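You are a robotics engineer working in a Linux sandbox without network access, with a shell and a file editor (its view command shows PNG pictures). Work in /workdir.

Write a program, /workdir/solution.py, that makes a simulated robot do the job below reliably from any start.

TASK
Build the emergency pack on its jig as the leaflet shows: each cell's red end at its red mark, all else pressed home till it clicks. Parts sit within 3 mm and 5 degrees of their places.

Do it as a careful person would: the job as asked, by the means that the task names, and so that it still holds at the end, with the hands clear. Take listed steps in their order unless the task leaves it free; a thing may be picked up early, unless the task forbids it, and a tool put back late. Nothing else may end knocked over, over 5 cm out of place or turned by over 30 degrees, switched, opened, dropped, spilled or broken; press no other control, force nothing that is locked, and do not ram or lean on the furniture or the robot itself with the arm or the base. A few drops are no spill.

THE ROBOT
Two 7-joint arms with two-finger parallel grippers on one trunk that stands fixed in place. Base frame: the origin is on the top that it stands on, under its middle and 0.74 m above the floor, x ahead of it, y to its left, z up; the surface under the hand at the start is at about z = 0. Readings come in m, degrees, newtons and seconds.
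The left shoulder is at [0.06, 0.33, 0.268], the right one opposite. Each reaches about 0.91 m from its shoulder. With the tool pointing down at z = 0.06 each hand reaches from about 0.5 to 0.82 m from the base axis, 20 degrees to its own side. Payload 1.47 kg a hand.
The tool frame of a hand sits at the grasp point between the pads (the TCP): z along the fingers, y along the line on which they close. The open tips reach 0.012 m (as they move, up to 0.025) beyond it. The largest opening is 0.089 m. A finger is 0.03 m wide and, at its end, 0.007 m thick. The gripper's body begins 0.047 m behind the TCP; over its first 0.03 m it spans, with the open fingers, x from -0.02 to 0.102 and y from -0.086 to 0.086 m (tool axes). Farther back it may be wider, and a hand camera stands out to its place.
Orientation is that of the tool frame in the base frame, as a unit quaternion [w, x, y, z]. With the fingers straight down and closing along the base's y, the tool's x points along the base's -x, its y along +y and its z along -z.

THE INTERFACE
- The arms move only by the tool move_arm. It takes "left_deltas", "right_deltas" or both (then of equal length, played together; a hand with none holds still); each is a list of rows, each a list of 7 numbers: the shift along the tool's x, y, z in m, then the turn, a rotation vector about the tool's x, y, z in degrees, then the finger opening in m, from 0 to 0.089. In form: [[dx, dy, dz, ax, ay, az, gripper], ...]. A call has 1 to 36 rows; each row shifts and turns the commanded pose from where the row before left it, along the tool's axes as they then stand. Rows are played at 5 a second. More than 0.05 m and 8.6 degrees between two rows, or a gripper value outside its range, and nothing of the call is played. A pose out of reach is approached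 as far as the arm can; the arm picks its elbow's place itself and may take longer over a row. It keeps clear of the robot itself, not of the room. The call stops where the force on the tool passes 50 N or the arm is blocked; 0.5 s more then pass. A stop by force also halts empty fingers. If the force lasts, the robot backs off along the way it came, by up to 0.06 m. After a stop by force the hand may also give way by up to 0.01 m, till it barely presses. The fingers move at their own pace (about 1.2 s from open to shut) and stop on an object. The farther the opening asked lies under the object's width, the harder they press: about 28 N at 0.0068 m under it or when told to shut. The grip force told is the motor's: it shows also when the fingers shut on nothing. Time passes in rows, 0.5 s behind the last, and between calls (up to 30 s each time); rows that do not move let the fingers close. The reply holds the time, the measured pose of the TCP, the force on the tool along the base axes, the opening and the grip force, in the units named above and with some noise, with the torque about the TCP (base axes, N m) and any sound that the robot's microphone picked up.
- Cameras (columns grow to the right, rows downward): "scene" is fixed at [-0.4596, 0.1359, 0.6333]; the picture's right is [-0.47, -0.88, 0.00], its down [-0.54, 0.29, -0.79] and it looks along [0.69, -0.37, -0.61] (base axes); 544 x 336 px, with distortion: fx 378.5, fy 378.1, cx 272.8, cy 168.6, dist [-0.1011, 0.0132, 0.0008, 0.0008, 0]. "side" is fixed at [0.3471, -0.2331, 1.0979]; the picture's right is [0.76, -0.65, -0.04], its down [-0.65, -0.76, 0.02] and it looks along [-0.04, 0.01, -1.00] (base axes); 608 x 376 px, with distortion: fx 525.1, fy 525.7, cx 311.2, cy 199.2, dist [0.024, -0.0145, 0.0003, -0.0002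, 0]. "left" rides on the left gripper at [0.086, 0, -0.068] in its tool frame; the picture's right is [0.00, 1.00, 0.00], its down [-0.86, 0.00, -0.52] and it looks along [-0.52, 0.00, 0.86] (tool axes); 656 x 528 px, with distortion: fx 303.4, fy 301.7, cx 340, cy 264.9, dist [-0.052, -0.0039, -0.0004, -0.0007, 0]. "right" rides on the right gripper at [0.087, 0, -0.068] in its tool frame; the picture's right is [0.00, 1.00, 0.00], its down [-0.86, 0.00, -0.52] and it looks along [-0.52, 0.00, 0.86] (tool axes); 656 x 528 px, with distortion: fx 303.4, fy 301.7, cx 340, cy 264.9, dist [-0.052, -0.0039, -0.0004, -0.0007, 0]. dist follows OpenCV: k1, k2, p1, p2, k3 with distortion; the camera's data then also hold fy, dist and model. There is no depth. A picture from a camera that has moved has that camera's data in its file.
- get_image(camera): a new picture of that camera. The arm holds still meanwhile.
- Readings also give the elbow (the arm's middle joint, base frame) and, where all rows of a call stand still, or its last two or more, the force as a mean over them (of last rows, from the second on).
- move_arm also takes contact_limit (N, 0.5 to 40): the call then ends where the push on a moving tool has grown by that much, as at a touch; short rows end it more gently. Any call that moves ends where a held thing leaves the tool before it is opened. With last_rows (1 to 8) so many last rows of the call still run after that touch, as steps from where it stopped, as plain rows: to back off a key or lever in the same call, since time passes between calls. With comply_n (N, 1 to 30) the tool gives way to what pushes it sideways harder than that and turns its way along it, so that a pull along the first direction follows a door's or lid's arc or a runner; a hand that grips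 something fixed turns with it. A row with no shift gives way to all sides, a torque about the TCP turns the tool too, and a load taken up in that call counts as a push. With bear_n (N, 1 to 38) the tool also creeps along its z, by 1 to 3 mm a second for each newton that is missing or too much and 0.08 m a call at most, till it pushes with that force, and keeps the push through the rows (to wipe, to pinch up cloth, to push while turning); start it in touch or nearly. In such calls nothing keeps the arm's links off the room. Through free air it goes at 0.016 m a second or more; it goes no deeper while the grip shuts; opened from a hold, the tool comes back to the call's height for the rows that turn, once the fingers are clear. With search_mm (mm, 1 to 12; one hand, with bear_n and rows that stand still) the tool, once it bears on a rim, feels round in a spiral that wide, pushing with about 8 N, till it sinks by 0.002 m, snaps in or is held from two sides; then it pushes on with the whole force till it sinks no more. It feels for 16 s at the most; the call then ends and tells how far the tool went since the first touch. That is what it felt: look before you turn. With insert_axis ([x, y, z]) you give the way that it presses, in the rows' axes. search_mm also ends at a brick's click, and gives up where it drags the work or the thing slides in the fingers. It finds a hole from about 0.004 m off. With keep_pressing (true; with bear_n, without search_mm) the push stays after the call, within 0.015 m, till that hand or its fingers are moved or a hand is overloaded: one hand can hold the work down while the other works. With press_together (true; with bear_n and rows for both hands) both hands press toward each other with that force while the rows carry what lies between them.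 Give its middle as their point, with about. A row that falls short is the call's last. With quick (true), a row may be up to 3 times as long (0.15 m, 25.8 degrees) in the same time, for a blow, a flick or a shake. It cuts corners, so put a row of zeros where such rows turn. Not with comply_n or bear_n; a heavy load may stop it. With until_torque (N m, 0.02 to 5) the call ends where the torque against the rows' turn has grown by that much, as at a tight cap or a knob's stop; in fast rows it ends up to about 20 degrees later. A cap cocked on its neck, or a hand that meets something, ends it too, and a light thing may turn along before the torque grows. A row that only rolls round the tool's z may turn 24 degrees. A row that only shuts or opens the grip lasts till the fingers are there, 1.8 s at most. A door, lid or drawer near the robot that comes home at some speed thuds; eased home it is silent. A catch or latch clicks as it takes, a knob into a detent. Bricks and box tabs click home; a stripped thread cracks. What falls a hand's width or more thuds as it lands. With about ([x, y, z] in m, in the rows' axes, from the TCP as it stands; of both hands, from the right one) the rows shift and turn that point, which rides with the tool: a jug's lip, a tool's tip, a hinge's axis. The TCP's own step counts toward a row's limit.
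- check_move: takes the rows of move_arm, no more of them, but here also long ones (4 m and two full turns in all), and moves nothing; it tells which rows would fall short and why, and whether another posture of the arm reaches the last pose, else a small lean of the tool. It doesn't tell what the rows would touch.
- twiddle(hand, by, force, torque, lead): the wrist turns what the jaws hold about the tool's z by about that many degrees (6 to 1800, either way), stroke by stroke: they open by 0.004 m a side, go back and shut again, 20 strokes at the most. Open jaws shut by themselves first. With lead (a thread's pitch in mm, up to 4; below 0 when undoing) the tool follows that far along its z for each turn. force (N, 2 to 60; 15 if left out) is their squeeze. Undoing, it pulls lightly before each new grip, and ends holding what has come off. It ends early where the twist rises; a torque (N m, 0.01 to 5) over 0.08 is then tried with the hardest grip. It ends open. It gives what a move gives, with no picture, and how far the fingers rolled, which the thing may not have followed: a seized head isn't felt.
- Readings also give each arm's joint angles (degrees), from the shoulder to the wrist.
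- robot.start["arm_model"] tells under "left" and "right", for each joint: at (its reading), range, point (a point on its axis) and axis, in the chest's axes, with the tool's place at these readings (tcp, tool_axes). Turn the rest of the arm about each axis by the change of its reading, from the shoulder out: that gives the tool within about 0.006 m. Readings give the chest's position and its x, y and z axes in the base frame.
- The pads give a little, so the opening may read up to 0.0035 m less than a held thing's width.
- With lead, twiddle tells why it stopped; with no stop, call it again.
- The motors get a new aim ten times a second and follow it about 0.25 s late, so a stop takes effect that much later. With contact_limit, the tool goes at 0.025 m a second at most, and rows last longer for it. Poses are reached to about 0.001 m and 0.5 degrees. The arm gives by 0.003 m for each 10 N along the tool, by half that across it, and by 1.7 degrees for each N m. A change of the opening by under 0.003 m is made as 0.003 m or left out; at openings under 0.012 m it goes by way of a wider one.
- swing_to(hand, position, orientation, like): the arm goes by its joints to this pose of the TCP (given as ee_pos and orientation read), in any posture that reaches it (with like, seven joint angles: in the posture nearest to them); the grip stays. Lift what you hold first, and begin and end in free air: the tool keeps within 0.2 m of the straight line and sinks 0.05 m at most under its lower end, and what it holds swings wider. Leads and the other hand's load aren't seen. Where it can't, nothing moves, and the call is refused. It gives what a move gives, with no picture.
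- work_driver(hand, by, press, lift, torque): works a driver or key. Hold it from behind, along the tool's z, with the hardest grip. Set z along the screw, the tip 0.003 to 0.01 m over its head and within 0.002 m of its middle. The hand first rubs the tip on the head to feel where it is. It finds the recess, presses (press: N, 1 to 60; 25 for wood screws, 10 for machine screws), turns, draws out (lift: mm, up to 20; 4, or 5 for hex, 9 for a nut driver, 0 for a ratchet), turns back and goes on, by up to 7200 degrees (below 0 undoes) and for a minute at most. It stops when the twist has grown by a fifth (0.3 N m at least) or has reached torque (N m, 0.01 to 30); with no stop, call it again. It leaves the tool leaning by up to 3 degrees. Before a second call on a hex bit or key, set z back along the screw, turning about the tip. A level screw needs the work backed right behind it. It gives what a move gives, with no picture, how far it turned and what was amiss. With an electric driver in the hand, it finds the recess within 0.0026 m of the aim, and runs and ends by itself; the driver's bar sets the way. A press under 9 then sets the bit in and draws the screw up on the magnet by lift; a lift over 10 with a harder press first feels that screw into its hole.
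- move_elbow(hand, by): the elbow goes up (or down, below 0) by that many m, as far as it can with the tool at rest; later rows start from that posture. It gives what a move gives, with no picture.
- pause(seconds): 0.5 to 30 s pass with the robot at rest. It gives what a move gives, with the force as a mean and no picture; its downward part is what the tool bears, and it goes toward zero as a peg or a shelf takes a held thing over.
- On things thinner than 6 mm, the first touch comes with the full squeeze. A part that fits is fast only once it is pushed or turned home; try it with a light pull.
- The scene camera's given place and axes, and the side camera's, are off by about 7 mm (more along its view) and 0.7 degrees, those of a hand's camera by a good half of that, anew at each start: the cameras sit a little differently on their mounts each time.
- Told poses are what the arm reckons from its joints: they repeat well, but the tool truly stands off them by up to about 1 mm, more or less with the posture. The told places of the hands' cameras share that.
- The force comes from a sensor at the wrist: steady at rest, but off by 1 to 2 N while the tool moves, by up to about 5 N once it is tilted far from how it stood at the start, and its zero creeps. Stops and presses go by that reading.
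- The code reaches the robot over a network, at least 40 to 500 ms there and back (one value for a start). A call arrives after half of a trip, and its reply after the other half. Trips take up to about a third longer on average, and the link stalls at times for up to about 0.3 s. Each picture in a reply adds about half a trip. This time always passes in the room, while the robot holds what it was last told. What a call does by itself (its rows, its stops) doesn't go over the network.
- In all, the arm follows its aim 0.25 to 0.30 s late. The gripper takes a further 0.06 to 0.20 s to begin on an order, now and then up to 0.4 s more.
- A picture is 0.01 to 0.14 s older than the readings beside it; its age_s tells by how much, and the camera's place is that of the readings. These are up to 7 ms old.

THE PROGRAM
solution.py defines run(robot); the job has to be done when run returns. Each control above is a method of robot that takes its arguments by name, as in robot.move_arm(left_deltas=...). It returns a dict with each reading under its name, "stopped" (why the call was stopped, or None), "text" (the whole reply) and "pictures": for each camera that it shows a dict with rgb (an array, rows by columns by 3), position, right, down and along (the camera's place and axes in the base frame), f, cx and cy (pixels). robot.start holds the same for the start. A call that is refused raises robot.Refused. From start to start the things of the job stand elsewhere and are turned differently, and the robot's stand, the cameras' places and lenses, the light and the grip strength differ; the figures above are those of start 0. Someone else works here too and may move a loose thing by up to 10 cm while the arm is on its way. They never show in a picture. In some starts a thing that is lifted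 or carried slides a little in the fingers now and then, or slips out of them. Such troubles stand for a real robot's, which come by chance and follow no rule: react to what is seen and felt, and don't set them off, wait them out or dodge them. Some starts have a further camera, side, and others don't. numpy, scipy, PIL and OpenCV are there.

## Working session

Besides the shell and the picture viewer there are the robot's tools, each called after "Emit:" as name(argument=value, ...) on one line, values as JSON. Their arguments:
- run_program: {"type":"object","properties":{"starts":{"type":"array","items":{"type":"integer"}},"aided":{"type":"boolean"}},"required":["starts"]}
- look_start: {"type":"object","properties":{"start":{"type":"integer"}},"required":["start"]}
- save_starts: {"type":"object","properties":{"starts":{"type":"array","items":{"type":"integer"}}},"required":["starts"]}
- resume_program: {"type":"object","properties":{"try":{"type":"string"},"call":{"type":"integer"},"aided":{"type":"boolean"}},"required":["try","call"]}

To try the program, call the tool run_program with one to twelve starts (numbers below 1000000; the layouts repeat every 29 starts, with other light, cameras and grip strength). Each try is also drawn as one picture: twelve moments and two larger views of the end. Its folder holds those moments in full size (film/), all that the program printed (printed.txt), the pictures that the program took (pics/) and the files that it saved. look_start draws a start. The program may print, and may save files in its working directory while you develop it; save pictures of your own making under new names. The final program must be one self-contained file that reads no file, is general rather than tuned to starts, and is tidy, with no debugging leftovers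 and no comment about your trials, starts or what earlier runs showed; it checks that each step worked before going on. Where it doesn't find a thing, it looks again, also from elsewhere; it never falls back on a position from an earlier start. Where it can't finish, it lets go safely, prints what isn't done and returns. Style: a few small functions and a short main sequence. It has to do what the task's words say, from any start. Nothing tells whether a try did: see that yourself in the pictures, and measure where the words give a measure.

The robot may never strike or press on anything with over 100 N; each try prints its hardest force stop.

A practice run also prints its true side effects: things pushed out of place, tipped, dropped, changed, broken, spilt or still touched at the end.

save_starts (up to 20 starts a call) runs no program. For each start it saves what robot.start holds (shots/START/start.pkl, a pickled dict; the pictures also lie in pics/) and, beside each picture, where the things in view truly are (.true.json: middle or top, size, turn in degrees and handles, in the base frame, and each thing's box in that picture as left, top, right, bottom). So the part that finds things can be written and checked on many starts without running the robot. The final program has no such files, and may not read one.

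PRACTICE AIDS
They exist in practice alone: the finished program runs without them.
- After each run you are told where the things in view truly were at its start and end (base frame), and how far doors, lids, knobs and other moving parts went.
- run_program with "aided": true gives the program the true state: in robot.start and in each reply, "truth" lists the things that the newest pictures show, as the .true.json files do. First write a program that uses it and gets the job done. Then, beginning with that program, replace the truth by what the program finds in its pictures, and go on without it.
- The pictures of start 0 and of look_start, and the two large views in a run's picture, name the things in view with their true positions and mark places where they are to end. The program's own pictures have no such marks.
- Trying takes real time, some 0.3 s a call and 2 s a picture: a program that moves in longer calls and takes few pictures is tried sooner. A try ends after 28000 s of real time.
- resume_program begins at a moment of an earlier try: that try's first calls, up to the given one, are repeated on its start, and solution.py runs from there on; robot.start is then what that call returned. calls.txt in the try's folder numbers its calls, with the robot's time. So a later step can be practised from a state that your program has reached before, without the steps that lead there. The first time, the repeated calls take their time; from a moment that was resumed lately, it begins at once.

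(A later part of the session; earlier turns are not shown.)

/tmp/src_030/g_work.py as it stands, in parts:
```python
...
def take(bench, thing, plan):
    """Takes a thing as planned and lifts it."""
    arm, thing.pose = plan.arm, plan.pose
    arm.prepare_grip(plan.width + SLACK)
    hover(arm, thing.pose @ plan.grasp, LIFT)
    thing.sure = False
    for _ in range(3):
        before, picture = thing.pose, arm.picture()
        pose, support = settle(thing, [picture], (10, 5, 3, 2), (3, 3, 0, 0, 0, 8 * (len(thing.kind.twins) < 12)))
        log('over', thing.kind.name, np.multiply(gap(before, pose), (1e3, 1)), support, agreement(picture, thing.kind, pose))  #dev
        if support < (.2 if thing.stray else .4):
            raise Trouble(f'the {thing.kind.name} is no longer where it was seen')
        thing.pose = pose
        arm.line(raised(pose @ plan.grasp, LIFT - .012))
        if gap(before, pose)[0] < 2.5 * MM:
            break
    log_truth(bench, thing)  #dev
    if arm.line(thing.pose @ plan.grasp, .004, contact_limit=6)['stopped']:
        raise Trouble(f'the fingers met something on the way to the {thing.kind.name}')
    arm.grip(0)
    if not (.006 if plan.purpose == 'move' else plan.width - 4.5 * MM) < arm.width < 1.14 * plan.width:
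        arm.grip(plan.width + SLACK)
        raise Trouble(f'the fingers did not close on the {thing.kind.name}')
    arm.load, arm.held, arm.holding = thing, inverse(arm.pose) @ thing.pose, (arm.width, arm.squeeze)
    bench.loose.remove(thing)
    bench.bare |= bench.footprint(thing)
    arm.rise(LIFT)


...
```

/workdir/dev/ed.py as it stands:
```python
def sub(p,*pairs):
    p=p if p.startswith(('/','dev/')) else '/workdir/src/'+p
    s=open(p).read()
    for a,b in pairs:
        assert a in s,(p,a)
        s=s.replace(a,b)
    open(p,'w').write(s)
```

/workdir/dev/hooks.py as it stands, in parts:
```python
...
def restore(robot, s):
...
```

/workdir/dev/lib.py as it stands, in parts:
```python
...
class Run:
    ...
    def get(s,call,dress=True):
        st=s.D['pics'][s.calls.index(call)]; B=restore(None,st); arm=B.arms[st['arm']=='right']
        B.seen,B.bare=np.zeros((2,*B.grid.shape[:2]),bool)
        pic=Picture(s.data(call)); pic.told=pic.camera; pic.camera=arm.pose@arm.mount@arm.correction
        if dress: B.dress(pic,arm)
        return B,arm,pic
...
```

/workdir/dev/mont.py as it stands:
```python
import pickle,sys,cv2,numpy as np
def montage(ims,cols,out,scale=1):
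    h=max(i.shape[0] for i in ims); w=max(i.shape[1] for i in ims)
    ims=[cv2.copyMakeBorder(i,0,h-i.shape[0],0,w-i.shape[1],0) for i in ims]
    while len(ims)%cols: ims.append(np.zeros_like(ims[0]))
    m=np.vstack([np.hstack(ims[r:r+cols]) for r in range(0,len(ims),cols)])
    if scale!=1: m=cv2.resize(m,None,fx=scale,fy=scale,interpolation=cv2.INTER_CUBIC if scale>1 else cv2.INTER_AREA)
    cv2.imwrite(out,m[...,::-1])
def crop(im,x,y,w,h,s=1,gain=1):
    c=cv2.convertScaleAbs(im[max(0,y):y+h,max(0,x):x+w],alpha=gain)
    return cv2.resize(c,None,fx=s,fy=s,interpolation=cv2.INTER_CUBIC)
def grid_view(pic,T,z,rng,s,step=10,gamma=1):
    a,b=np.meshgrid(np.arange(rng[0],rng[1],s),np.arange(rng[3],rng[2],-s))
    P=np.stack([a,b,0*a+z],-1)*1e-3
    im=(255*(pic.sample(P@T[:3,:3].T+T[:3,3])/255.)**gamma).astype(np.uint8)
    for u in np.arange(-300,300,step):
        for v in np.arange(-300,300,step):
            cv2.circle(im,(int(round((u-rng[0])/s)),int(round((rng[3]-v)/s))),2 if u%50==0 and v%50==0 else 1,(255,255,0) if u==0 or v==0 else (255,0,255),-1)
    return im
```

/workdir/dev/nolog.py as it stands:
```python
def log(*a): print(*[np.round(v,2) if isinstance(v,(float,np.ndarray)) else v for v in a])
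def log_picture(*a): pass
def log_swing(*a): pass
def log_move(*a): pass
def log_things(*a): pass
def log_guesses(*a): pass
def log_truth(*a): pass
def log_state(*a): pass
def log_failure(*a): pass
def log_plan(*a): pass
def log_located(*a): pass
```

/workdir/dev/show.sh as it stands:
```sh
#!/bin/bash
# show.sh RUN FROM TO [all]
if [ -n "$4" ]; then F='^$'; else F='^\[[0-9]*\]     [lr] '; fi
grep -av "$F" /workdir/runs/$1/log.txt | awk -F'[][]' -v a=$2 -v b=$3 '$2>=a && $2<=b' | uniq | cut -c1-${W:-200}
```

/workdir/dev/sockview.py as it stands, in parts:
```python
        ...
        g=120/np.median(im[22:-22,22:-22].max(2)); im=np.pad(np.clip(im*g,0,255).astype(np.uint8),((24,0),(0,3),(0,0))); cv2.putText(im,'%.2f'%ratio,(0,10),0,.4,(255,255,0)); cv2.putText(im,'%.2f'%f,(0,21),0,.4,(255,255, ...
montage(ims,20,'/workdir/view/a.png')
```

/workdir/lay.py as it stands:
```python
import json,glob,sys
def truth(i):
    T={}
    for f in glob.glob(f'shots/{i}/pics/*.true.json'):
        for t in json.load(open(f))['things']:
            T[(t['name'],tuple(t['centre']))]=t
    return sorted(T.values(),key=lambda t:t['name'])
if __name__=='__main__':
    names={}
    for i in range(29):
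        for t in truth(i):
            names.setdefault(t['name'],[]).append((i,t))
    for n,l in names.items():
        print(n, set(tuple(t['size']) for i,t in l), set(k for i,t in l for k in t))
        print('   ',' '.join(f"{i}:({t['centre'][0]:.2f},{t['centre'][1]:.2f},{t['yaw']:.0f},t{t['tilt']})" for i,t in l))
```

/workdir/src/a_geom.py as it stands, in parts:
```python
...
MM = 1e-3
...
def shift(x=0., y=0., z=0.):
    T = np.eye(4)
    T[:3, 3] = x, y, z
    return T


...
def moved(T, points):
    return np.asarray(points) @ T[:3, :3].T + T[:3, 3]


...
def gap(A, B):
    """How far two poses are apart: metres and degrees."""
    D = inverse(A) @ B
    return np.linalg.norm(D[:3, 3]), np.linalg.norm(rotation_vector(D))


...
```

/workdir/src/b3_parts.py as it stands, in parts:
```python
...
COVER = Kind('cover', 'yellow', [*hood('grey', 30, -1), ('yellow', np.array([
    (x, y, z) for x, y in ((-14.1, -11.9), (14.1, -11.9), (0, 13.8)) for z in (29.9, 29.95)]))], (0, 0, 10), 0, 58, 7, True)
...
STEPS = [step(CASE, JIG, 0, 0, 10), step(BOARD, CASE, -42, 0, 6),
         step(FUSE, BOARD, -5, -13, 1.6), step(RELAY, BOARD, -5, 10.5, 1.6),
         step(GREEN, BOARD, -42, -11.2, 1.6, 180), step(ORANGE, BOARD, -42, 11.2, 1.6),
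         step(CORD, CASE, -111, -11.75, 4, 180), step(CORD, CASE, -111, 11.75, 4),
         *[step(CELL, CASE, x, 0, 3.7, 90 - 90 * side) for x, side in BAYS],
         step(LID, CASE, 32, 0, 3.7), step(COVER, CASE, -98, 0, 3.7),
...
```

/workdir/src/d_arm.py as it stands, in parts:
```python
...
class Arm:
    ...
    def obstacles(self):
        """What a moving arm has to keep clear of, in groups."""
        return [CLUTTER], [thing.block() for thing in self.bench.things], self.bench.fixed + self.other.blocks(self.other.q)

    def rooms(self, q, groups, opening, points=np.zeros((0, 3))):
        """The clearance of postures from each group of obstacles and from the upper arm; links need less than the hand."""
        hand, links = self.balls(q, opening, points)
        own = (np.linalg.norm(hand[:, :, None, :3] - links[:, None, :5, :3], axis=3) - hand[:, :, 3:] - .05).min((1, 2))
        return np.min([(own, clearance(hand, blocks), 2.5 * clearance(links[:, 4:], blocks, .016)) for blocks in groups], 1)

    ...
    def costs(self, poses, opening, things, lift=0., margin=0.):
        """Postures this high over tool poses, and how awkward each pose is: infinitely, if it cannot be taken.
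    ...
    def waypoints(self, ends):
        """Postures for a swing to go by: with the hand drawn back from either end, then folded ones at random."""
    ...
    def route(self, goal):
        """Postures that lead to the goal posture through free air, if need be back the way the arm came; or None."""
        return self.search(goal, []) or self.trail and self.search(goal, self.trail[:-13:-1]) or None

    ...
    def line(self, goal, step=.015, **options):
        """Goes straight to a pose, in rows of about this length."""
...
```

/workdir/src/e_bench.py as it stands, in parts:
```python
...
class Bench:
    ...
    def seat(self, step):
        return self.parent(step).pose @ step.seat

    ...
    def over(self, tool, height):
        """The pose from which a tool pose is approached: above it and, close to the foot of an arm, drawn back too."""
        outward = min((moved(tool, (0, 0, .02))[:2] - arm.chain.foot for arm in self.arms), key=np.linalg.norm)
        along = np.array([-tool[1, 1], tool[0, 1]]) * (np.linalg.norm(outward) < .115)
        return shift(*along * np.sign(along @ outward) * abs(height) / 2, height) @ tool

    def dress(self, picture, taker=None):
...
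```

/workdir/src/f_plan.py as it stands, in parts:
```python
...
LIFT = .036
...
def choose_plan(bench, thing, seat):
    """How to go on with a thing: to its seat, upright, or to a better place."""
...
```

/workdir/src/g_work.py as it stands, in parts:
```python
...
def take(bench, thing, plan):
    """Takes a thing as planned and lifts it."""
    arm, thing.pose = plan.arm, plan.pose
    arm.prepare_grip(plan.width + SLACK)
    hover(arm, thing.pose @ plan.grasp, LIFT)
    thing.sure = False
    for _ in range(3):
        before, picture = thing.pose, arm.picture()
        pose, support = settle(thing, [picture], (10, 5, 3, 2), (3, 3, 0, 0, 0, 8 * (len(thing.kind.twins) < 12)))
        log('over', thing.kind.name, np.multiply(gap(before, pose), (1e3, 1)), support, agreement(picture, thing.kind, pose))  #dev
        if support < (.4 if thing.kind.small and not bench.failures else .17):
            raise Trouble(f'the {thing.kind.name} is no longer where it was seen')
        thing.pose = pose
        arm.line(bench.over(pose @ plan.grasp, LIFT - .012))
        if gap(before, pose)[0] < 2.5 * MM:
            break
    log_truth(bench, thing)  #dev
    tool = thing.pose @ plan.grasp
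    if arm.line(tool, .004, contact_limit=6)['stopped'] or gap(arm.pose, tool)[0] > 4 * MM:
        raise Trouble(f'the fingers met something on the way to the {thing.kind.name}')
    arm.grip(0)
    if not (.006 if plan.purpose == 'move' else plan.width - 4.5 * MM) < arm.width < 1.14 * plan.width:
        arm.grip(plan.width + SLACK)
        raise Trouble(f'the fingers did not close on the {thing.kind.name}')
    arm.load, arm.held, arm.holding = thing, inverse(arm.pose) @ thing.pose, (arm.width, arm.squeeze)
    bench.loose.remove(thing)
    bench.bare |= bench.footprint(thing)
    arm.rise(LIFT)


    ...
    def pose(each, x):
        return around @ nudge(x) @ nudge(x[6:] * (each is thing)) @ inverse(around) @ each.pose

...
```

```bash
cd /workdir; (OMP_NUM_THREADS=1 python3 dev/plantest.py 2 $(seq 0 2 28) > /tmp/a.txt 2>&1 &  OMP_NUM_THREADS=1 python3 dev/plantest.py 2 $(seq 1 2 27) > /tmp/b.txt 2>&1; wait); cat /tmp/a.txt /tmp/b.txt | grep "\[\|FAIL\|Error"; cat /tmp/a.txt /tmp/b.txt | wc -l; python3 dev/build.py maxfail=14
```

```text
10 fuse:Ml(-20)TrSr0 gree:Mr(-0)[put]TrSr1 swings 158 cpu 39
29
2197 lines
```

Emit:
run_program(starts=[172,147,157,159,153,158], aided=true)

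```text
start 172: the program ran to its end; ended at 1936 s after 1078 calls; force stops 0; side effects: none; picture: runs/041_start172/film.png
truly, at the start (base frame, m): white pack case middle [0.259, 0.094, 0.008], turned -86.0 degrees; charger board middle [0.458, 0.428, 0.01], turned 35.0 degrees; yellow cell middle [0.255, -0.157, 0.015], turned -90.0 degrees; yellow cell middle [0.255, -0.205, 0.015], turned -90.0 degrees; yellow cell middle [0.255, -0.253, 0.015], turned -90.0 degrees; blue relay middle [0.121, 0.039, 0.009], turned -41.0 degrees; red fuse middle [0.169, 0.188, 0.006], turned -157.0 degrees; orange mains terminal middle [0.444, 0.243, 0.007], turned -124.0 degrees; green lamp terminal middle [0.121, 0.266, 0.007], turned -86.0 degrees; cord grip middle [0.183, 0.012, 0.006], turned -18.0 degrees; cord grip middle [0.175, 0.287, 0.006], turned -43.0 degrees; long pack lid middle [0.422, -0.274, 0.015], turned -20.0 degrees; grey terminal cover middle [0.48, -0.101, 0.015], turned -99.0 degrees; red test button middle [0.13, -0.113, 0.007], turned 115.0 degrees; green charge lens middle [0.454, -0.017, 0.007], turned 57.0 degrees; emergency pack leaflet middle [0.637, 0.072, 0.133], turned -90.0 degrees
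truly, at the end (base frame, m): white pack case middle [0.363, 0.054, 0.018], turned -90.0 degrees; charger board middle [0.363, 0.096, 0.026], turned -89.0 degrees; yellow cell middle [0.365, 0.021, 0.025], turned -90.0 degrees; yellow cell middle [0.364, -0.013, 0.025], turned 92.0 degrees; yellow cell middle [0.365, -0.047, 0.026], turned -90.0 degrees; blue relay middle [0.373, 0.101, 0.027], turned -88.0 degrees; red fuse middle [0.349, 0.101, 0.026], turned 90.0 degrees; orange mains terminal middle [0.373, 0.138, 0.026], turned 91.0 degrees; green lamp terminal middle [0.351, 0.138, 0.026], turned 90.0 degrees; cord grip middle [0.374, 0.165, 0.023], turned 90.0 degrees; cord grip middle [0.351, 0.165, 0.023], turned 90.0 degrees; long pack lid middle [0.409, -0.152, 0.021], turned -31.0 degrees; grey terminal cover middle [0.491, -0.088, 0.015], turned -108.0 degrees; red test button middle [0.13, -0.113, 0.007], turned 115.0 degrees; green charge lens middle [0.454, -0.017, 0.007], turned 57.0 degrees
Trying again: the cell slipped out of the fingers.
Trying again: the lid slipped out of the fingers.
Trying again: the fingers met something on the way to the lid.
Trying again: the fingers did not close on the lid.
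Trying again: no lid was found.
Trying again: no lid was found.
Trying again: no lid was found.
Stopped: no lid was found. Not fitted: lid, cover, lens, button
calls 1078 t 1936.3 cpu 318

start 147: the program ran to its end; ended at 1217 s after 741 calls; force stops 0; side effects: none; picture: runs/041_start147/film.png
truly, at the start (base frame, m): white pack case middle [0.234, -0.048, 0.008], turned -89.0 degrees; charger board middle [0.361, 0.196, 0.01], turned -106.0 degrees; yellow cell middle [0.239, -0.258, 0.015], turned -89.0 degrees; yellow cell middle [0.241, -0.306, 0.015], turned -89.0 degrees; yellow cell middle [0.242, -0.354, 0.015], turned -89.0 degrees; blue relay middle [0.439, 0.244, 0.009], turned 23.0 degrees; red fuse middle [0.082, 0.047, 0.006], turned 1.0 degrees; orange mains terminal middle [0.143, -0.023, 0.007], turned -54.0 degrees; green lamp terminal middle [0.058, 0.144, 0.007], turned -58.0 degrees; cord grip middle [0.434, 0.067, 0.006], turned -2.0 degrees; cord grip middle [0.157, 0.307, 0.006], turned 159.0 degrees; long pack lid middle [0.323, -0.491, 0.015], turned 92.0 degrees; grey terminal cover middle [0.106, -0.123, 0.015], turned -73.0 degrees; red test button middle [0.44, -0.119, 0.007], turned 37.0 degrees; green charge lens middle [0.322, -0.368, 0.007], turned 48.0 degrees; emergency pack leaflet middle [0.638, -0.048, 0.133], turned -90.0 degrees
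truly, at the end (base frame, m): white pack case middle [0.344, -0.046, 0.018], turned -89.0 degrees; charger board middle [0.343, -0.004, 0.026], turned -88.0 degrees; yellow cell middle [0.346, -0.079, 0.025], turned -88.0 degrees; yellow cell middle [0.346, -0.113, 0.026], turned 91.0 degrees; yellow cell middle [0.348, -0.147, 0.026], turned -89.0 degrees; blue relay middle [0.353, 0.002, 0.027], turned -88.0 degrees; red fuse middle [0.33, 0.001, 0.026], turned -88.0 degrees; orange mains terminal middle [0.353, 0.039, 0.026], turned 91.0 degrees; green lamp terminal middle [0.33, 0.038, 0.026], turned 92.0 degrees; cord grip middle [0.329, 0.065, 0.023], turned 91.0 degrees; cord grip middle [0.353, 0.066, 0.023], turned -89.0 degrees; long pack lid middle [0.345, -0.077, 0.029], turned -89.0 degrees; grey terminal cover middle [0.341, 0.052, 0.029], turned -89.0 degrees; red test button middle [0.343, -0.007, 0.047], turned -149.0 degrees; green charge lens middle [0.344, -0.042, 0.047], turned -163.0 degrees
Trying again: the fingers met something on the way to the green terminal.
The pack is built.
calls 737 t 1217.3 cpu 96

start 157: the program ran to its end; ended at 1207 s after 708 calls; force stops 0; side effects: none; picture: runs/041_start157/film.png
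truly, at the start (base frame, m): white pack case middle [0.172, 0.138, 0.008], turned -89.0 degrees; charger board middle [0.312, 0.401, 0.01], turned 151.0 degrees; yellow cell middle [0.161, -0.081, 0.015], turned -92.0 degrees; yellow cell middle [0.159, -0.129, 0.015], turned -92.0 degrees; yellow cell middle [0.158, -0.177, 0.015], turned -92.0 degrees; blue relay middle [0.389, 0.121, 0.009], turned -130.0 degrees; red fuse middle [0.379, 0.21, 0.006], turned -94.0 degrees; orange mains terminal middle [0.137, 0.375, 0.007], turned 36.0 degrees; green lamp terminal middle [0.179, 0.532, 0.007], turned 20.0 degrees; cord grip middle [0.206, 0.351, 0.006], turned 111.0 degrees; cord grip middle [0.051, 0.059, 0.006], turned 32.0 degrees; long pack lid middle [0.483, -0.125, 0.015], turned -133.0 degrees; grey terminal cover middle [0.0, -0.173, 0.015], turned 100.0 degrees; red test button middle [0.352, -0.032, 0.007], turned -148.0 degrees; green charge lens middle [0.007, 0.104, 0.007], turned 77.0 degrees; emergency pack leaflet middle [0.548, 0.233, 0.133], turned -90.0 degrees
truly, at the end (base frame, m): white pack case middle [0.276, 0.126, 0.018], turned -92.0 degrees; charger board middle [0.277, 0.168, 0.026], turned -91.0 degrees; yellow cell middle [0.275, 0.057, 0.025], turned 88.0 degrees; yellow cell middle [0.273, 0.024, 0.025], turned -92.0 degrees; yellow cell middle [0.276, 0.092, 0.025], turned -92.0 degrees; blue relay middle [0.288, 0.173, 0.027], turned 90.0 degrees; red fuse middle [0.265, 0.173, 0.026], turned -92.0 degrees; orange mains terminal middle [0.29, 0.21, 0.026], turned 89.0 degrees; green lamp terminal middle [0.267, 0.21, 0.026], turned 89.0 degrees; cord grip middle [0.291, 0.236, 0.023], turned 89.0 degrees; cord grip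 middle [0.268, 0.237, 0.023], turned -92.0 degrees; long pack lid middle [0.275, 0.094, 0.029], turned -92.0 degrees; grey terminal cover middle [0.279, 0.224, 0.029], turned -92.0 degrees; red test button middle [0.277, 0.164, 0.047], turned 21.0 degrees; green charge lens middle [0.276, 0.129, 0.047], turned 113.0 degrees
Trying again: the fuse is no longer where it was seen.
Trying again: the left arm has no free way.
Trying again: the left arm has no free way.
The pack is built.
calls 706 t 1207.1 cpu 106

start 159: the program ran to its end; ended at 1070 s after 677 calls; force stops 0; side effects: none; picture: runs/041_start159/film.png
truly, at the start (base frame, m): white pack case middle [0.196, 0.217, 0.008], turned 73.0 degrees; charger board middle [0.373, 0.47, 0.01], turned -169.0 degrees; yellow cell middle [0.258, -0.069, 0.015], turned -89.0 degrees; yellow cell middle [0.259, -0.117, 0.015], turned -89.0 degrees; yellow cell middle [0.26, -0.165, 0.015], turned -89.0 degrees; blue relay middle [0.164, 0.496, 0.009], turned -38.0 degrees; red fuse middle [0.29, 0.42, 0.006], turned 76.0 degrees; orange mains terminal middle [0.242, 0.449, 0.007], turned -68.0 degrees; green lamp terminal middle [0.41, 0.337, 0.007], turned -3.0 degrees; cord grip middle [0.335, 0.389, 0.006], turned -147.0 degrees; cord grip middle [0.089, 0.419, 0.006], turned -1.0 degrees; long pack lid middle [0.452, -0.221, 0.015], turned -63.0 degrees; grey terminal cover middle [0.323, -0.237, 0.015], turned -82.0 degrees; red test button middle [0.488, -0.028, 0.007], turned -151.0 degrees; green charge lens middle [0.362, -0.048, 0.007], turned -27.0 degrees; emergency pack leaflet middle [0.606, 0.231, 0.133], turned -82.0 degrees
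truly, at the end (base frame, m): white pack case middle [0.362, 0.144, 0.018], turned -89.0 degrees; charger board middle [0.361, 0.186, 0.026], turned -89.0 degrees; yellow cell middle [0.363, 0.075, 0.025], turned 92.0 degrees; yellow cell middle [0.364, 0.042, 0.025], turned -89.0 degrees; yellow cell middle [0.364, 0.11, 0.025], turned -88.0 degrees; blue relay middle [0.371, 0.191, 0.027], turned -88.0 degrees; red fuse middle [0.348, 0.191, 0.026], turned -89.0 degrees; orange mains terminal middle [0.371, 0.228, 0.026], turned 91.0 degrees; green lamp terminal middle [0.349, 0.228, 0.026], turned 91.0 degrees; cord grip middle [0.348, 0.254, 0.023], turned 91.0 degrees; cord grip middle [0.371, 0.255, 0.023], turned 91.0 degrees; long pack lid middle [0.363, 0.112, 0.029], turned -89.0 degrees; grey terminal cover middle [0.36, 0.242, 0.029], turned -89.0 degrees; red test button middle [0.361, 0.182, 0.047], turned -94.0 degrees; green charge lens middle [0.362, 0.147, 0.048], turned 168.0 degrees
The pack is built.
calls 671 t 1069.9 cpu 71

start 153: the program ran to its end; ended at 1070 s after 670 calls; force stops 0; side effects: none; picture: runs/041_start153/film.png
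truly, at the start (base frame, m): white pack case middle [0.201, -0.062, 0.008], turned -93.0 degrees; charger board middle [0.339, 0.166, 0.01], turned -81.0 degrees; yellow cell middle [0.191, -0.272, 0.015], turned -93.0 degrees; yellow cell middle [0.189, -0.32, 0.015], turned -93.0 degrees; yellow cell middle [0.187, -0.368, 0.015], turned -93.0 degrees; blue relay middle [0.472, 0.067, 0.009], turned 80.0 degrees; red fuse middle [0.41, -0.071, 0.006], turned -132.0 degrees; orange mains terminal middle [0.433, -0.024, 0.007], turned -80.0 degrees; green lamp terminal middle [0.351, 0.302, 0.007], turned 66.0 degrees; cord grip middle [0.114, -0.097, 0.006], turned -145.0 degrees; cord grip middle [0.222, 0.275, 0.006], turned -12.0 degrees; long pack lid middle [0.309, -0.342, 0.015], turned 91.0 degrees; grey terminal cover middle [0.025, -0.118, 0.015], turned -169.0 degrees; red test button middle [0.383, -0.403, 0.007], turned 2.0 degrees; green charge lens middle [0.271, -0.504, 0.007], turned -37.0 degrees; emergency pack leaflet middle [0.614, -0.094, 0.133], turned -89.0 degrees
truly, at the end (base frame, m): white pack case middle [0.31, -0.068, 0.018], turned -93.0 degrees; charger board middle [0.312, -0.026, 0.026], turned -93.0 degrees; yellow cell middle [0.31, -0.101, 0.026], turned -92.0 degrees; yellow cell middle [0.308, -0.136, 0.026], turned 88.0 degrees; yellow cell middle [0.306, -0.17, 0.025], turned -93.0 degrees; blue relay middle [0.323, -0.021, 0.027], turned -93.0 degrees; red fuse middle [0.3, -0.02, 0.026], turned -93.0 degrees; orange mains terminal middle [0.326, 0.015, 0.026], turned -93.0 degrees; green lamp terminal middle [0.303, 0.017, 0.026], turned -93.0 degrees; cord grip middle [0.304, 0.044, 0.023], turned -93.0 degrees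; cord grip middle [0.327, 0.042, 0.023], turned -92.0 degrees; long pack lid middle [0.309, -0.1, 0.029], turned -93.0 degrees; grey terminal cover middle [0.315, 0.03, 0.029], turned -93.0 degrees; red test button middle [0.313, -0.03, 0.047], turned 87.0 degrees; green charge lens middle [0.311, -0.065, 0.047], turned 80.0 degrees
The pack is built.
calls 669 t 1070.1 cpu 89

start 158: the program ran to its end; ended at 1252 s after 736 calls; force stops 0; side effects: none; picture: runs/041_start158/film.png
truly, at the start (base frame, m): white pack case middle [0.176, 0.064, 0.008], turned 81.0 degrees; charger board middle [0.394, 0.021, 0.01], turned 117.0 degrees; yellow cell middle [0.177, -0.215, 0.015], turned -88.0 degrees; yellow cell middle [0.179, -0.263, 0.015], turned -88.0 degrees; yellow cell middle [0.18, -0.311, 0.015], turned -88.0 degrees; blue relay middle [0.158, -0.144, 0.009], turned -167.0 degrees; red fuse middle [0.331, 0.272, 0.006], turned 129.0 degrees; orange mains terminal middle [0.271, 0.265, 0.007], turned -43.0 degrees; green lamp terminal middle [0.075, 0.216, 0.007], turned -77.0 degrees; cord grip middle [0.085, 0.053, 0.006], turned 142.0 degrees; cord grip middle [0.216, 0.257, 0.006], turned 53.0 degrees; long pack lid middle [0.402, -0.239, 0.015], turned -154.0 degrees; grey terminal cover middle [0.079, -0.175, 0.015], turned 150.0 degrees; red test button middle [0.228, -0.242, 0.007], turned 87.0 degrees; green charge lens middle [0.366, -0.406, 0.007], turned 109.0 degrees; emergency pack leaflet middle [0.567, 0.103, 0.133], turned -90.0 degrees
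truly, at the end (base frame, m): white pack case middle [0.281, -0.001, 0.018], turned -88.0 degrees; charger board middle [0.28, 0.041, 0.026], turned -89.0 degrees; yellow cell middle [0.283, -0.035, 0.026], turned -87.0 degrees; yellow cell middle [0.283, -0.069, 0.026], turned 92.0 degrees; yellow cell middle [0.285, -0.103, 0.025], turned -88.0 degrees; blue relay middle [0.29, 0.046, 0.027], turned 91.0 degrees; red fuse middle [0.267, 0.046, 0.026], turned -89.0 degrees; orange mains terminal middle [0.29, 0.083, 0.026], turned -89.0 degrees; green lamp terminal middle [0.268, 0.083, 0.026], turned -89.0 degrees; cord grip middle [0.289, 0.11, 0.023], turned 92.0 degrees; cord grip middle [0.266, 0.109, 0.023], turned 92.0 degrees; long pack lid middle [0.282, -0.033, 0.029], turned -88.0 degrees; grey terminal cover middle [0.278, 0.097, 0.029], turned -88.0 degrees; red test button middle [0.279, 0.037, 0.047], turned -164.0 degrees; green charge lens middle [0.281, 0.002, 0.047], turned 133.0 degrees
The pack is built.
calls 736 t 1252.2 cpu 98
```

```bash
cd /workdir; grep -a "STATE 11\|FAILURE" runs/041_start172/log.txt; c=$(grep -a "STATE 11" runs/041_start172/log.txt | sed 's/\[\([0-9]*\).*/\1/'); W=200 dev/show.sh 041_start172 $c $((c+85)) | grep -av "stray [0-2]\|things *$"
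```

```text
[536] FAILURE 1 the cell slipped out of the fingers
[598] STATE 11 lid t 943.5 cpu 74.74
[611] FAILURE 2 the lid slipped out of the fingers
[627] FAILURE 3 the fingers met something on the way to the lid
[642] FAILURE 4 the fingers did not close on the lid
[771] FAILURE 5 no lid was found
[885] FAILURE 6 no lid was found
[975] FAILURE 7 no lid was found
[598] sits [-0.47  0.34 -0.85 -0.13 -0.03  0.25] [-0.16  0.19  2.19 -0.12  0.84  0.39] 0.54 [0.13]
[598] truth yellow cell [-0.31  1.62  0.8 ] yaw -90.0 -89.54 tilt 24
[598] STATE 11 lid t 943.5 cpu 74.74
[602] things lid(423,-274,0.80)
[602] plan lid seat left 0.0 at [ 422.81 -273.99   15.  ] pitch -0.0 
[606] over lid [0.64 0.14] 0.74 [0.68]
[607] truth long pack lid [-1.38  0.28  0.  ] yaw -20.0 -19.58 tilt 0
[611] SWING left [  4.03  21.71   0.91 -34.68  -0.62  12.3   33.33] stopped (left hand): the held thing left the tool; the commanded pose is now the measured one
[611] FAILURE 2 the lid slipped out of the fingers
[621]   stray 3 [ 422.82 -136.13   32.23] [23.53 13.3  40.51] 0.8 0.83
[621]   stray 4 [ 422.82 -136.13   32.23] [23.52 13.3  40.51] 0.8 0.83
[621]   stray 5 [ 422.82 -136.13   32.23] [23.53 13.3  40.51] 0.8 0.83
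[621]   stray 6 [ 422.82 -136.13   32.23] [23.52 13.3  40.51] 0.8 0.83
[621]   stray 7 [ 422.82 -136.13   32.23] [23.53 13.3  40.51] 0.8 0.82
[621]   stray 8 [ 422.82 -136.13   32.23] [23.54 13.3  40.51] 0.8 0.83
[621] located lid [ 422.82 -136.13   32.23] from seat [153.59  62.12   5.1 ] [23.54 13.3  40.51] 1.24 False
[621] truth long pack lid [ 0.18 -0.87 -0.23] yaw -48.0 -47.37 tilt 26
[621] plan lid seat right 0.97 at [ 422.82 -136.13   32.23] pitch -3.93 
[625] over lid [0.49 0.28] 0.75 [0.53]
[626] truth long pack lid [-0.11 -0.52 -0.23] yaw -48.0 -47.65 tilt 26
[627] FAILURE 3 the fingers met something on the way to the lid
[635]   stray 3 [ 428.74 -129.08   32.73] [24.25 14.91 45.35] 0.95 0.85
[635]   stray 4 [ 428.74 -129.08   32.73] [24.26 14.92 45.35] 0.95 0.86
[635]   stray 5 [ 428.74 -129.08   32.73] [24.25 14.91 45.35] 0.95 0.85
[635]   stray 6 [ 428.74 -129.09   32.73] [24.25 14.91 45.35] 0.95 0.85
[635]   stray 7 [ 428.74 -129.08   32.73] [24.26 14.91 45.35] 0.95 0.85
[635]   stray 8 [ 428.74 -129.08   32.73] [24.25 14.91 45.35] 0.95 0.86
[635] located lid [ 428.74 -129.08   32.73] from seat [146.03  67.84   5.75] [24.25 14.91 45.35] 1.41 False
[635] truth long pack lid [-0.74  0.08  0.27] yaw -43.0 -42.31 tilt 28
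[635] plan lid seat right 0.21 at [ 428.74 -129.08   32.73] pitch -3.92 
[638] over lid [0.53 0.23] 0.81 [0.59]
[639] truth long pack lid [-0.94 -0.41  0.27] yaw -43.0 -42.55 tilt 28
[642] FAILURE 4 the fingers did not close on the lid
[650]   stray 3 [ 463.46 -132.36  -21.44] [  39.8   -82.07 -149.93] 0.2 0.05
[650]   stray 4 [400.06 -91.57 -24.75] [-37.05  13.43 145.61] 0.21 0.09
[650]   stray 5 [ 463.6  -109.82  -12.82] [  42.7   -48.83 -167.88] 0.18 0.07
[650]   stray 6 [ 466.56 -108.16   -8.31] [  33.54  -43.   -167.31] 0.16 0.06
[650]   stray 7 [ 453.99 -103.53  -26.78] [  32.85   16.18 -171.67] 0.19 0.01
[650]   stray 8 [ 459.15 -115.51  -29.12] [  27.61  -32.8  -165.66] 0.2 0.02
[650] located None
[650] things cove(491,-88,0.93)
[657] SWING right [-21.91  -0.15  21.72   0.16   0.4   -0.21  -0.51] None
[680] things cove(491,-88,0.97)
```

```bash
cd /workdir; W=200 dev/show.sh 041_start172 626 643 all | grep -a "^\[[0-9]*\]     "; ./r <<'E'
from lib import *
R=Run(41,172); cs=[c for c in R.calls if 610<c<655]; print(cs)
ims=[]
for c in cs[:12]:
    B,arm,pic=R.get(c,False); im=cv2.resize(pic.rgb.clip(0,255).astype(np.uint8),None,fx=.5,fy=.5); cv2.putText(im,f'{c}{arm.name[0]}',(5,20),0,.7,(255,255,0),2); ims.append(im)
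montage(ims,4,'/workdir/view/a.png')
E
```

```text
[626]     r 1 [ 1.23  5.26 10.61]  z 70.09 e [-0.3 -0.1  0.5] F [-0.6 -0.8 -0.3] w 70.0 0.0 
[627]     r 7 [ 1.64 10.57 21.49] {'contact_limit': 6} z 65.99 e [ -2.   -8.7 -17.3] F [-0.7 -0.6 -0.4] w 70.0 0.0 stopped in row 4 (right hand): touch
[628]     r 3 [ -2.36 -14.98 -30.44] {'contact_limit': 15} z 99.6 e [0.2 0.3 0.3] F [-0.7 -0.6 -0.2] w 70.0 0.1 
[629]     r 1 [0. 0. 0.]  z 99.5 e [0.2 0.3 0.4] F [-0.9 -0.6 -0.3] w 88.7 0.1 
[636]     r 1 [0. 0. 0.]  z 143.63 e [-0.   0.2 -0. ] F [-0.8 -0.2  0.2] w 70.0 0.1 
[639]     r 1 [ 0.6   5.04 10.77]  z 71.19 e [-0.4 -0.4 -0.1] F [-0.5 -0.5  0.2] w 70.0 0.1 
[640]     r 7 [ 1.64 11.04 21.25] {'contact_limit': 6} z 46.98 e [ 0.2 -0.3  0. ] F [-0.3 -0.6  0.1] w 70.0 0.1 
[641]     r 1 [0. 0. 0.]  z 46.48 e [-0.7  0.6  0.2] F [-0.8 -0.6  0. ] w 22.4 18.9 stopped in row 1 (right hand): the held thing left the tool; the commanded pose is now the measured one
[642]     r 1 [0. 0. 0.]  z 46.38 e [ 0.2 -0.2  0.2] F [-0.8 -0.5 -0.3] w 69.5 0.1 
[643]     r 4 [ -3.46 -24.6  -47.52] {'contact_limit': 15} z 100.0 e [ 0.   0.3 -0. ] F [-0.7 -0.3 -0.2] w 69.5 0.1 
[614, 616, 621, 625, 631, 633, 635, 638, 646, 648, 650, 652, 654]
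```

View /workdir/view/a.png

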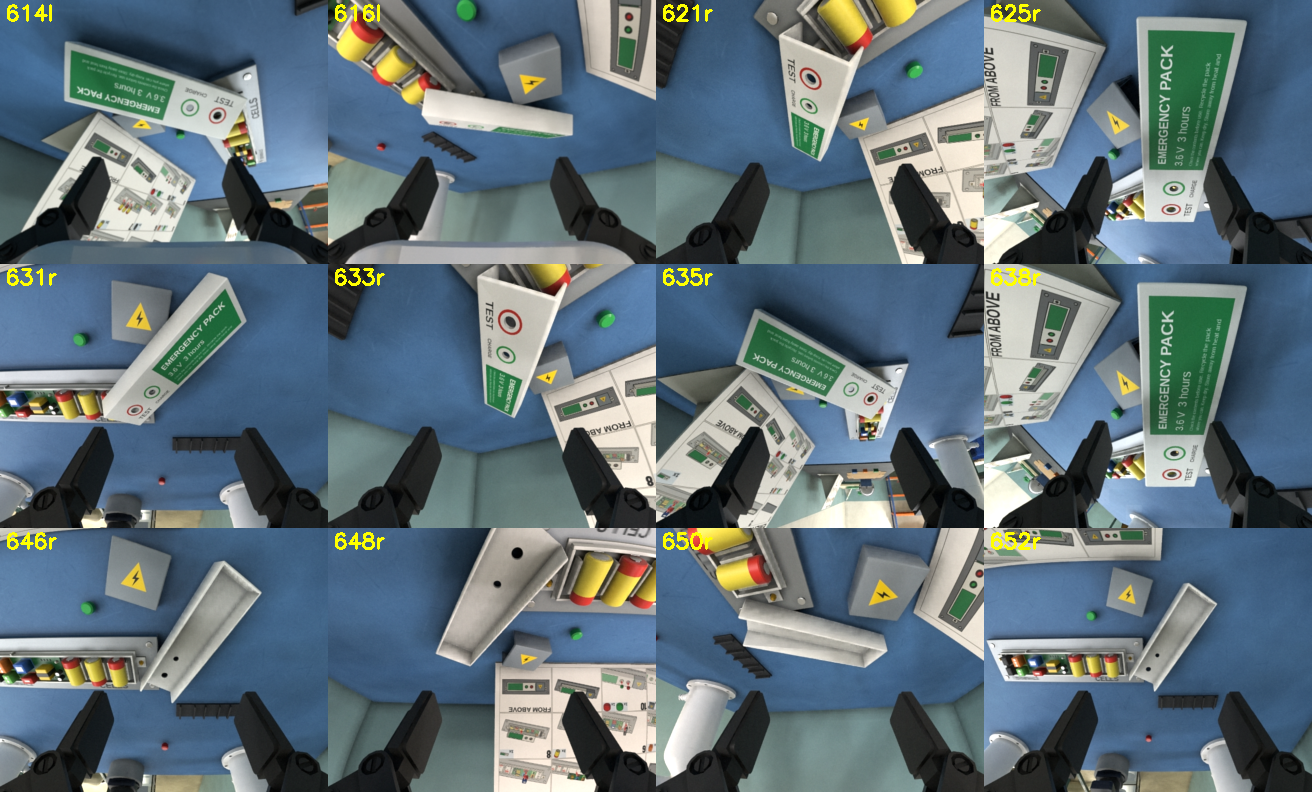

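```bash
cd /workdir; ./r <<'E'
from ed import *
sub('e_bench.py',
("""        \"\"\"The pose from which a tool pose is approached: above it and, close to the foot of an arm, drawn back too.\"\"\"
        outward = min((moved(tool, (0, 0, .02))[:2] - arm.chain.foot for arm in self.arms), key=np.linalg.norm)
        along = np.array([-tool[1, 1], tool[0, 1]]) * (np.linalg.norm(outward) < .115)
        return shift(*along * np.sign(along @ outward) * abs(height) / 2, height) @ tool
""","""        \"\"\"Where a tool pose is approached from: higher up in the plane of the pads, and back from a foot near by.\"\"\"
        outward = min((moved(tool, (0, 0, .02))[:2] - arm.chain.foot for arm in self.arms), key=np.linalg.norm)
        level = np.cross(tool[:3, 1], (0, 0, 1))
        back = level * np.sign(level[:2] @ outward) * (np.linalg.norm(outward) < .115)
        return shift(*np.cross(level, tool[:3, 1]) * height + back * abs(height) / 2) @ tool
"""))
E
grep -a "FAILURE" runs/041_start157/log.txt runs/041_start147/log.txt; c=$(grep -a "FAILURE" runs/041_start147/log.txt | sed 's/\[\([0-9]*\).*/\1/'); W=200 dev/show.sh 041_start147 $((c-8)) $((c+14)) all
```

```text
runs/041_start157/log.txt:[134] FAILURE 1 the fuse is no longer where it was seen
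runs/041_start157/log.txt:[592] FAILURE 2 the left arm has no free way
runs/041_start157/log.txt:[598] FAILURE 3 the left arm has no free way
runs/041_start147/log.txt:[244] FAILURE 1 the fingers met something on the way to the green terminal
[236]     r 1 [0. 0. 0.]  z 99.96 e [ 0.3 -0.6 -0.4] F [ 0.8 -0.5 -1.8] w 27.5 0.1 
[242] over green terminal [0.53 0.43] 0.88 [0.85]
[243]     r 1 [ 3.39  0.33 11.48]  z 52.86 e [ 0.2  0.2 -0.2] F [ 0.5 -0.5 -0.8] w 27.5 0.0 
[243] truth green lamp terminal [-0.01  0.65  0.5 ] yaw -58.0 -58.44 tilt 90
[244]     r 6 [ 6.21 -0.   23.18] {'contact_limit': 6} z 28.56 e [ 0.1 -0.   0.2] F [ 0.4 -0.8 -0.6] w 27.5 0.1 stopped in row 6 (right hand): touch
[244] FAILURE 1 the fingers met something on the way to the green terminal
[245]     r 5 [-18.51  -0.04 -69.  ] {'contact_limit': 15} z 99.47 e [0.1 0.4 0.5] F [ 0.9 -0.2 -1.1] w 27.5 0.1 
[246]     r 1 [0. 0. 0.]  z 99.47 e [0.2 0.3 0.5] F [ 1.  -0.2 -1. ] w 88.8 0.1 
[248] things gree(58,144,0.89)
[248] guess gree:1.64/0/-148 gree:1.52/0/32 gree:1.49/0/-58 gree:1.38/0/122
[255] guess gree:1.67/0/-58 gree:1.37/0/122 gree:1.36/0/32 gree:1.29/0/-148
[255] plan green terminal tip right 1.28 at [ 57.89 143.75   6.5 ] pitch -15.0 [242.18 226.2    1.11]
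[257]     r 1 [0. 0. 0.]  z 99.96 e [-0.2 -0.8 -0.2] F [ 0.3 -0.6 -1.8] w 27.5 0.0 
```

```bash
cd /workdir; ./r <<'E'
from ed import *
sub('g_work.py',
("""    tool = thing.pose @ plan.grasp
    if arm.line(tool, .004, contact_limit=6)['stopped'] or gap(arm.pose, tool)[0] > 4 * MM:
        raise""","""    arm.line(thing.pose @ plan.grasp, .004, contact_limit=6)
    if gap(arm.pose, thing.pose @ plan.grasp)[0] > 2.5 * MM:
        raise"""))
E
W=200 dev/show.sh 041_start157 583 612 all | cut -c1-150; W=200 dev/show.sh 041_start157 126 142;  grep -ah "contact_limit': 6" runs/041*/log.txt runs/039*/log.txt| grep -av stopped | sed 's/.* e \[\([^]]*\)\].*/\1/' | awk '{print sqrt($1*$1+$2*$2+$3*$3)}' | sort -n | tail -5
```

```text
[583]     l 1 [ 2.56 -1.57 -2.2 ]  z 47.02 e [0.3 0.3 0. ] F [ 0.2 -0.2 -0.4] w 68.0 0.0 
[584]     l 3 [ -0.    -0.01 -36.  ]  z 83.21 e [ 0.   0.5 -0.2] F [ 0.2 -0.4 -0.4] w 68.0 0.1 
[585] sits [-0.1   0.72 -0.44  0.01 -0.01 -0.12] [-0.36 -0.01  0.33 -0.11 -0.19  0.06] 0.92 [0.1]
[585] truth long pack lid [-1.06  0.49  0.3 ] yaw -92.0 -91.57 tilt 0
[585] STATE 12 cover t 995.5 cpu 78.72
[586]     l 2 [ -0.    -0.   -16.97] {'contact_limit': 15} z 100.0 e [ 0.1  0.5 -0. ] F [ 0.2 -0.4 -0.5] w 68.0 0.0 
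[587]     l 1 [0. 0. 0.]  z 99.9 e [0.1 0.5 0.1] F [ 0.3 -0.4 -0.5] w 88.8 0.1 
[590] things cove(1,-172,0.81)
[590] plan cover move left 1.34 at [   0.81 -172.45   14.98] pitch -10.0 [ 275.23 -118.55    0.  ]
[592]     l 1 [0. 0. 0.]  z 85.03 e [ 0.5  0.6 -0.3] F [ 0.1 -0.2 -0.4] w 70.0 0.1 
[592] FAILURE 2 the left arm has no free way
[593]     l 1 [  5.09   0.02 -14.08] {'contact_limit': 15} z 99.93 e [ 0.   0.1 -0.4] F [ 0.1 -0.1 -0.6] w 70.0 0.0 
[594]     l 1 [0. 0. 0.]  z 99.83 e [-0.   0.1 -0.3] F [ 0.1 -0.2 -0.6] w 88.8 0.1 
[596] things cove(1,-173,0.84)
[596] plan cover move left 1.96 at [   0.91 -172.53   14.98] pitch -10.0 [ 275.23 -118.55    0.  ]
[598]     l 1 [0. 0. 0.]  z 84.93 e [0.  0.7 0. ] F [ 0.2 -0.1 -0.5] w 70.0 0.0 
[598] FAILURE 3 the left arm has no free way
[599]     l 2 [  5.14   0.04 -14.17] {'contact_limit': 15} z 99.72 e [0.  0.7 0.3] F [ 0.4 -0.3 -0.4] w 70.0 0.0 
[600]     l 1 [0. 0. 0.]  z 99.82 e [0.1 0.7 0.3] F [ 0.2 -0.3 -0.4] w 88.8 0.1 
[603] things cove(1,-173,0.70)
[603] plan cover move left 1.82 at [   1.07 -172.75   14.98] pitch 50.0 [ 354.11 -160.72    0.  ]
[604]     l 1 [0. 0. 0.]  z 68.47 e [ 0.1 -0.1  0.2] F [ 0.  -0.4 -0.3] w 72.1 0.1 
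[608] over cover [0.58 0.42] 0.92 [0.87]
[609]     l 1 [-8.6   0.23  8.4 ]  z 58.68 e [ 0.2  0.4 -0.2] F [ 0.1 -0.1 -0.2] w 72.1 0.1 
[609] truth grey terminal cover [-0.51 -0.41  0.02] yaw 100.0 99.95 tilt 0
[610]     l 7 [-18.39   0.    15.43] {'contact_limit': 6} z 34.29 e [0.1 0.2 0.4] F [ 0.2 -0.2 -0.1] w 72.1 0.1 
[611]     l 1 [0. 0. 0.]  z 34.59 e [0.4 0.2 0.2] F [ 0.2 -0.4  0. ] w 60.4 26.9 
[612]     l 3 [ 27.58  -0.   -23.14]  z 70.88 e [ 0.5  0.1 -0.1] F [ 0.4 -0.2 -0.5] w 60.4 27.1 
[126] guess butt:1.73/1/0 butt:1.58/0/41 butt:1.56/0/-140 butt:1.46/0/120
[129] things butt(381,213,1.03)
[129] guess fuse:1.79/0/175 fuse:1.36/0/-6 butt:1.32/0/-3 butt:1.32/0/-136
[129] plan fuse tip left 1.33 at [379.36 210.18   5.5 ] pitch -15.0 [ 255.25 -167.32    0.92]
[134] over fuse [0. 0.] 0.0 [0.03]
[134] FAILURE 1 the fuse is no longer where it was seen
[139] things butt(414,292,0.83)
1.23693
1.23693
1.28452
1.31909
8.93812
```

```bash
cd /workdir; ./r <<'E'
from lib import *
import lib
R=Run(41,157); B=restore(None,R.D['states'][592]); B.failures=0
cov=[t for t in B.loose if t.kind is COVER][0]; cov.sure=True
plan=choose_plan(B,cov,B.seat(STEPS[12])); a=plan.arm; print(plan.purpose,plan.cost)
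q,c=a.costs([plan.pose@plan.grasp],a.opening,[],LIFT,-1); print(np.degrees(a.q).round(),np.degrees(q).round(),c)
print(a.rooms(np.array([a.q,q[0]]),a.obstacles(),a.opening).round(4))
for w in list(a.waypoints(np.array([a.q,q[0]])))[:12]: print(np.degrees(w).round(), a.rooms(w,a.obstacles(),a.opening).round(3).ravel())
print((a.rooms(np.linspace(a.q,q[0],12),a.obstacles(),a.opening)*1e3).round())
t=time.time(); print(a.route(q[0]) is not None,time.time()-t)
E
```

```text
move 1.3370690533183485
[  82.   13.    3.  129.   32.   37. -100.] [[  78.   17.   19.  129.  -18.   27. -149.]] [1.04640267]
[[0.0376 0.0236]
 [0.04   0.0196]
 [0.0203 0.0162]]
[ 82.   7.   2. 127.  28.  44. -96.] [0.04  0.04  0.001]
[ 81.   7.   1. 128.  28.  44. -98.] [0.04  0.04  0.012]
[ 83.  19.   2. 118.  29.  41. -96.] [ 0.04   0.04  -0.026]
[ 83.   1.   0. 122.  24.  54. -90.] [ 0.04   0.04  -0.029]
[ 80.   0.  -2. 124.  24.  55. -96.] [0.04  0.04  0.006]
[ 84.  29.   2. 100.  25.  48. -91.] [ 0.04   0.04  -0.081]
[  76.   10.   22.  128.  -12.   34. -154.] [ 0.04  0.04 -0.  ]
[  76.    9.   22.  129.  -11.   33. -154.] [0.04  0.04  0.007]
[  80.   23.   18.  117.  -18.   32. -149.] [ 0.033  0.029 -0.023]
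[  73.    3.   25.  123.   -6.   45. -158.] [ 0.04   0.04  -0.008]
[  73.   -1.   25.  127.   -4.   44. -159.] [0.04  0.04  0.007]
[  82.   33.   18.   99.  -19.   41. -150.] [ 0.04   0.04  -0.132]
[[38. 33. 29. 26. 24. 22. 22. 21. 21. 21. 22. 24.]
 [40. 39. 36. 32. 29. 27. 27. 25. 23. 22. 20. 20.]
 [20. 18. 16. 11.  8.  6.  5.  6.  8. 10. 12. 16.]]
False 3.1893081665039062
```

```bash
cd /workdir; python3 dev/build.py maxfail=14
```

```text
2198 lines
```

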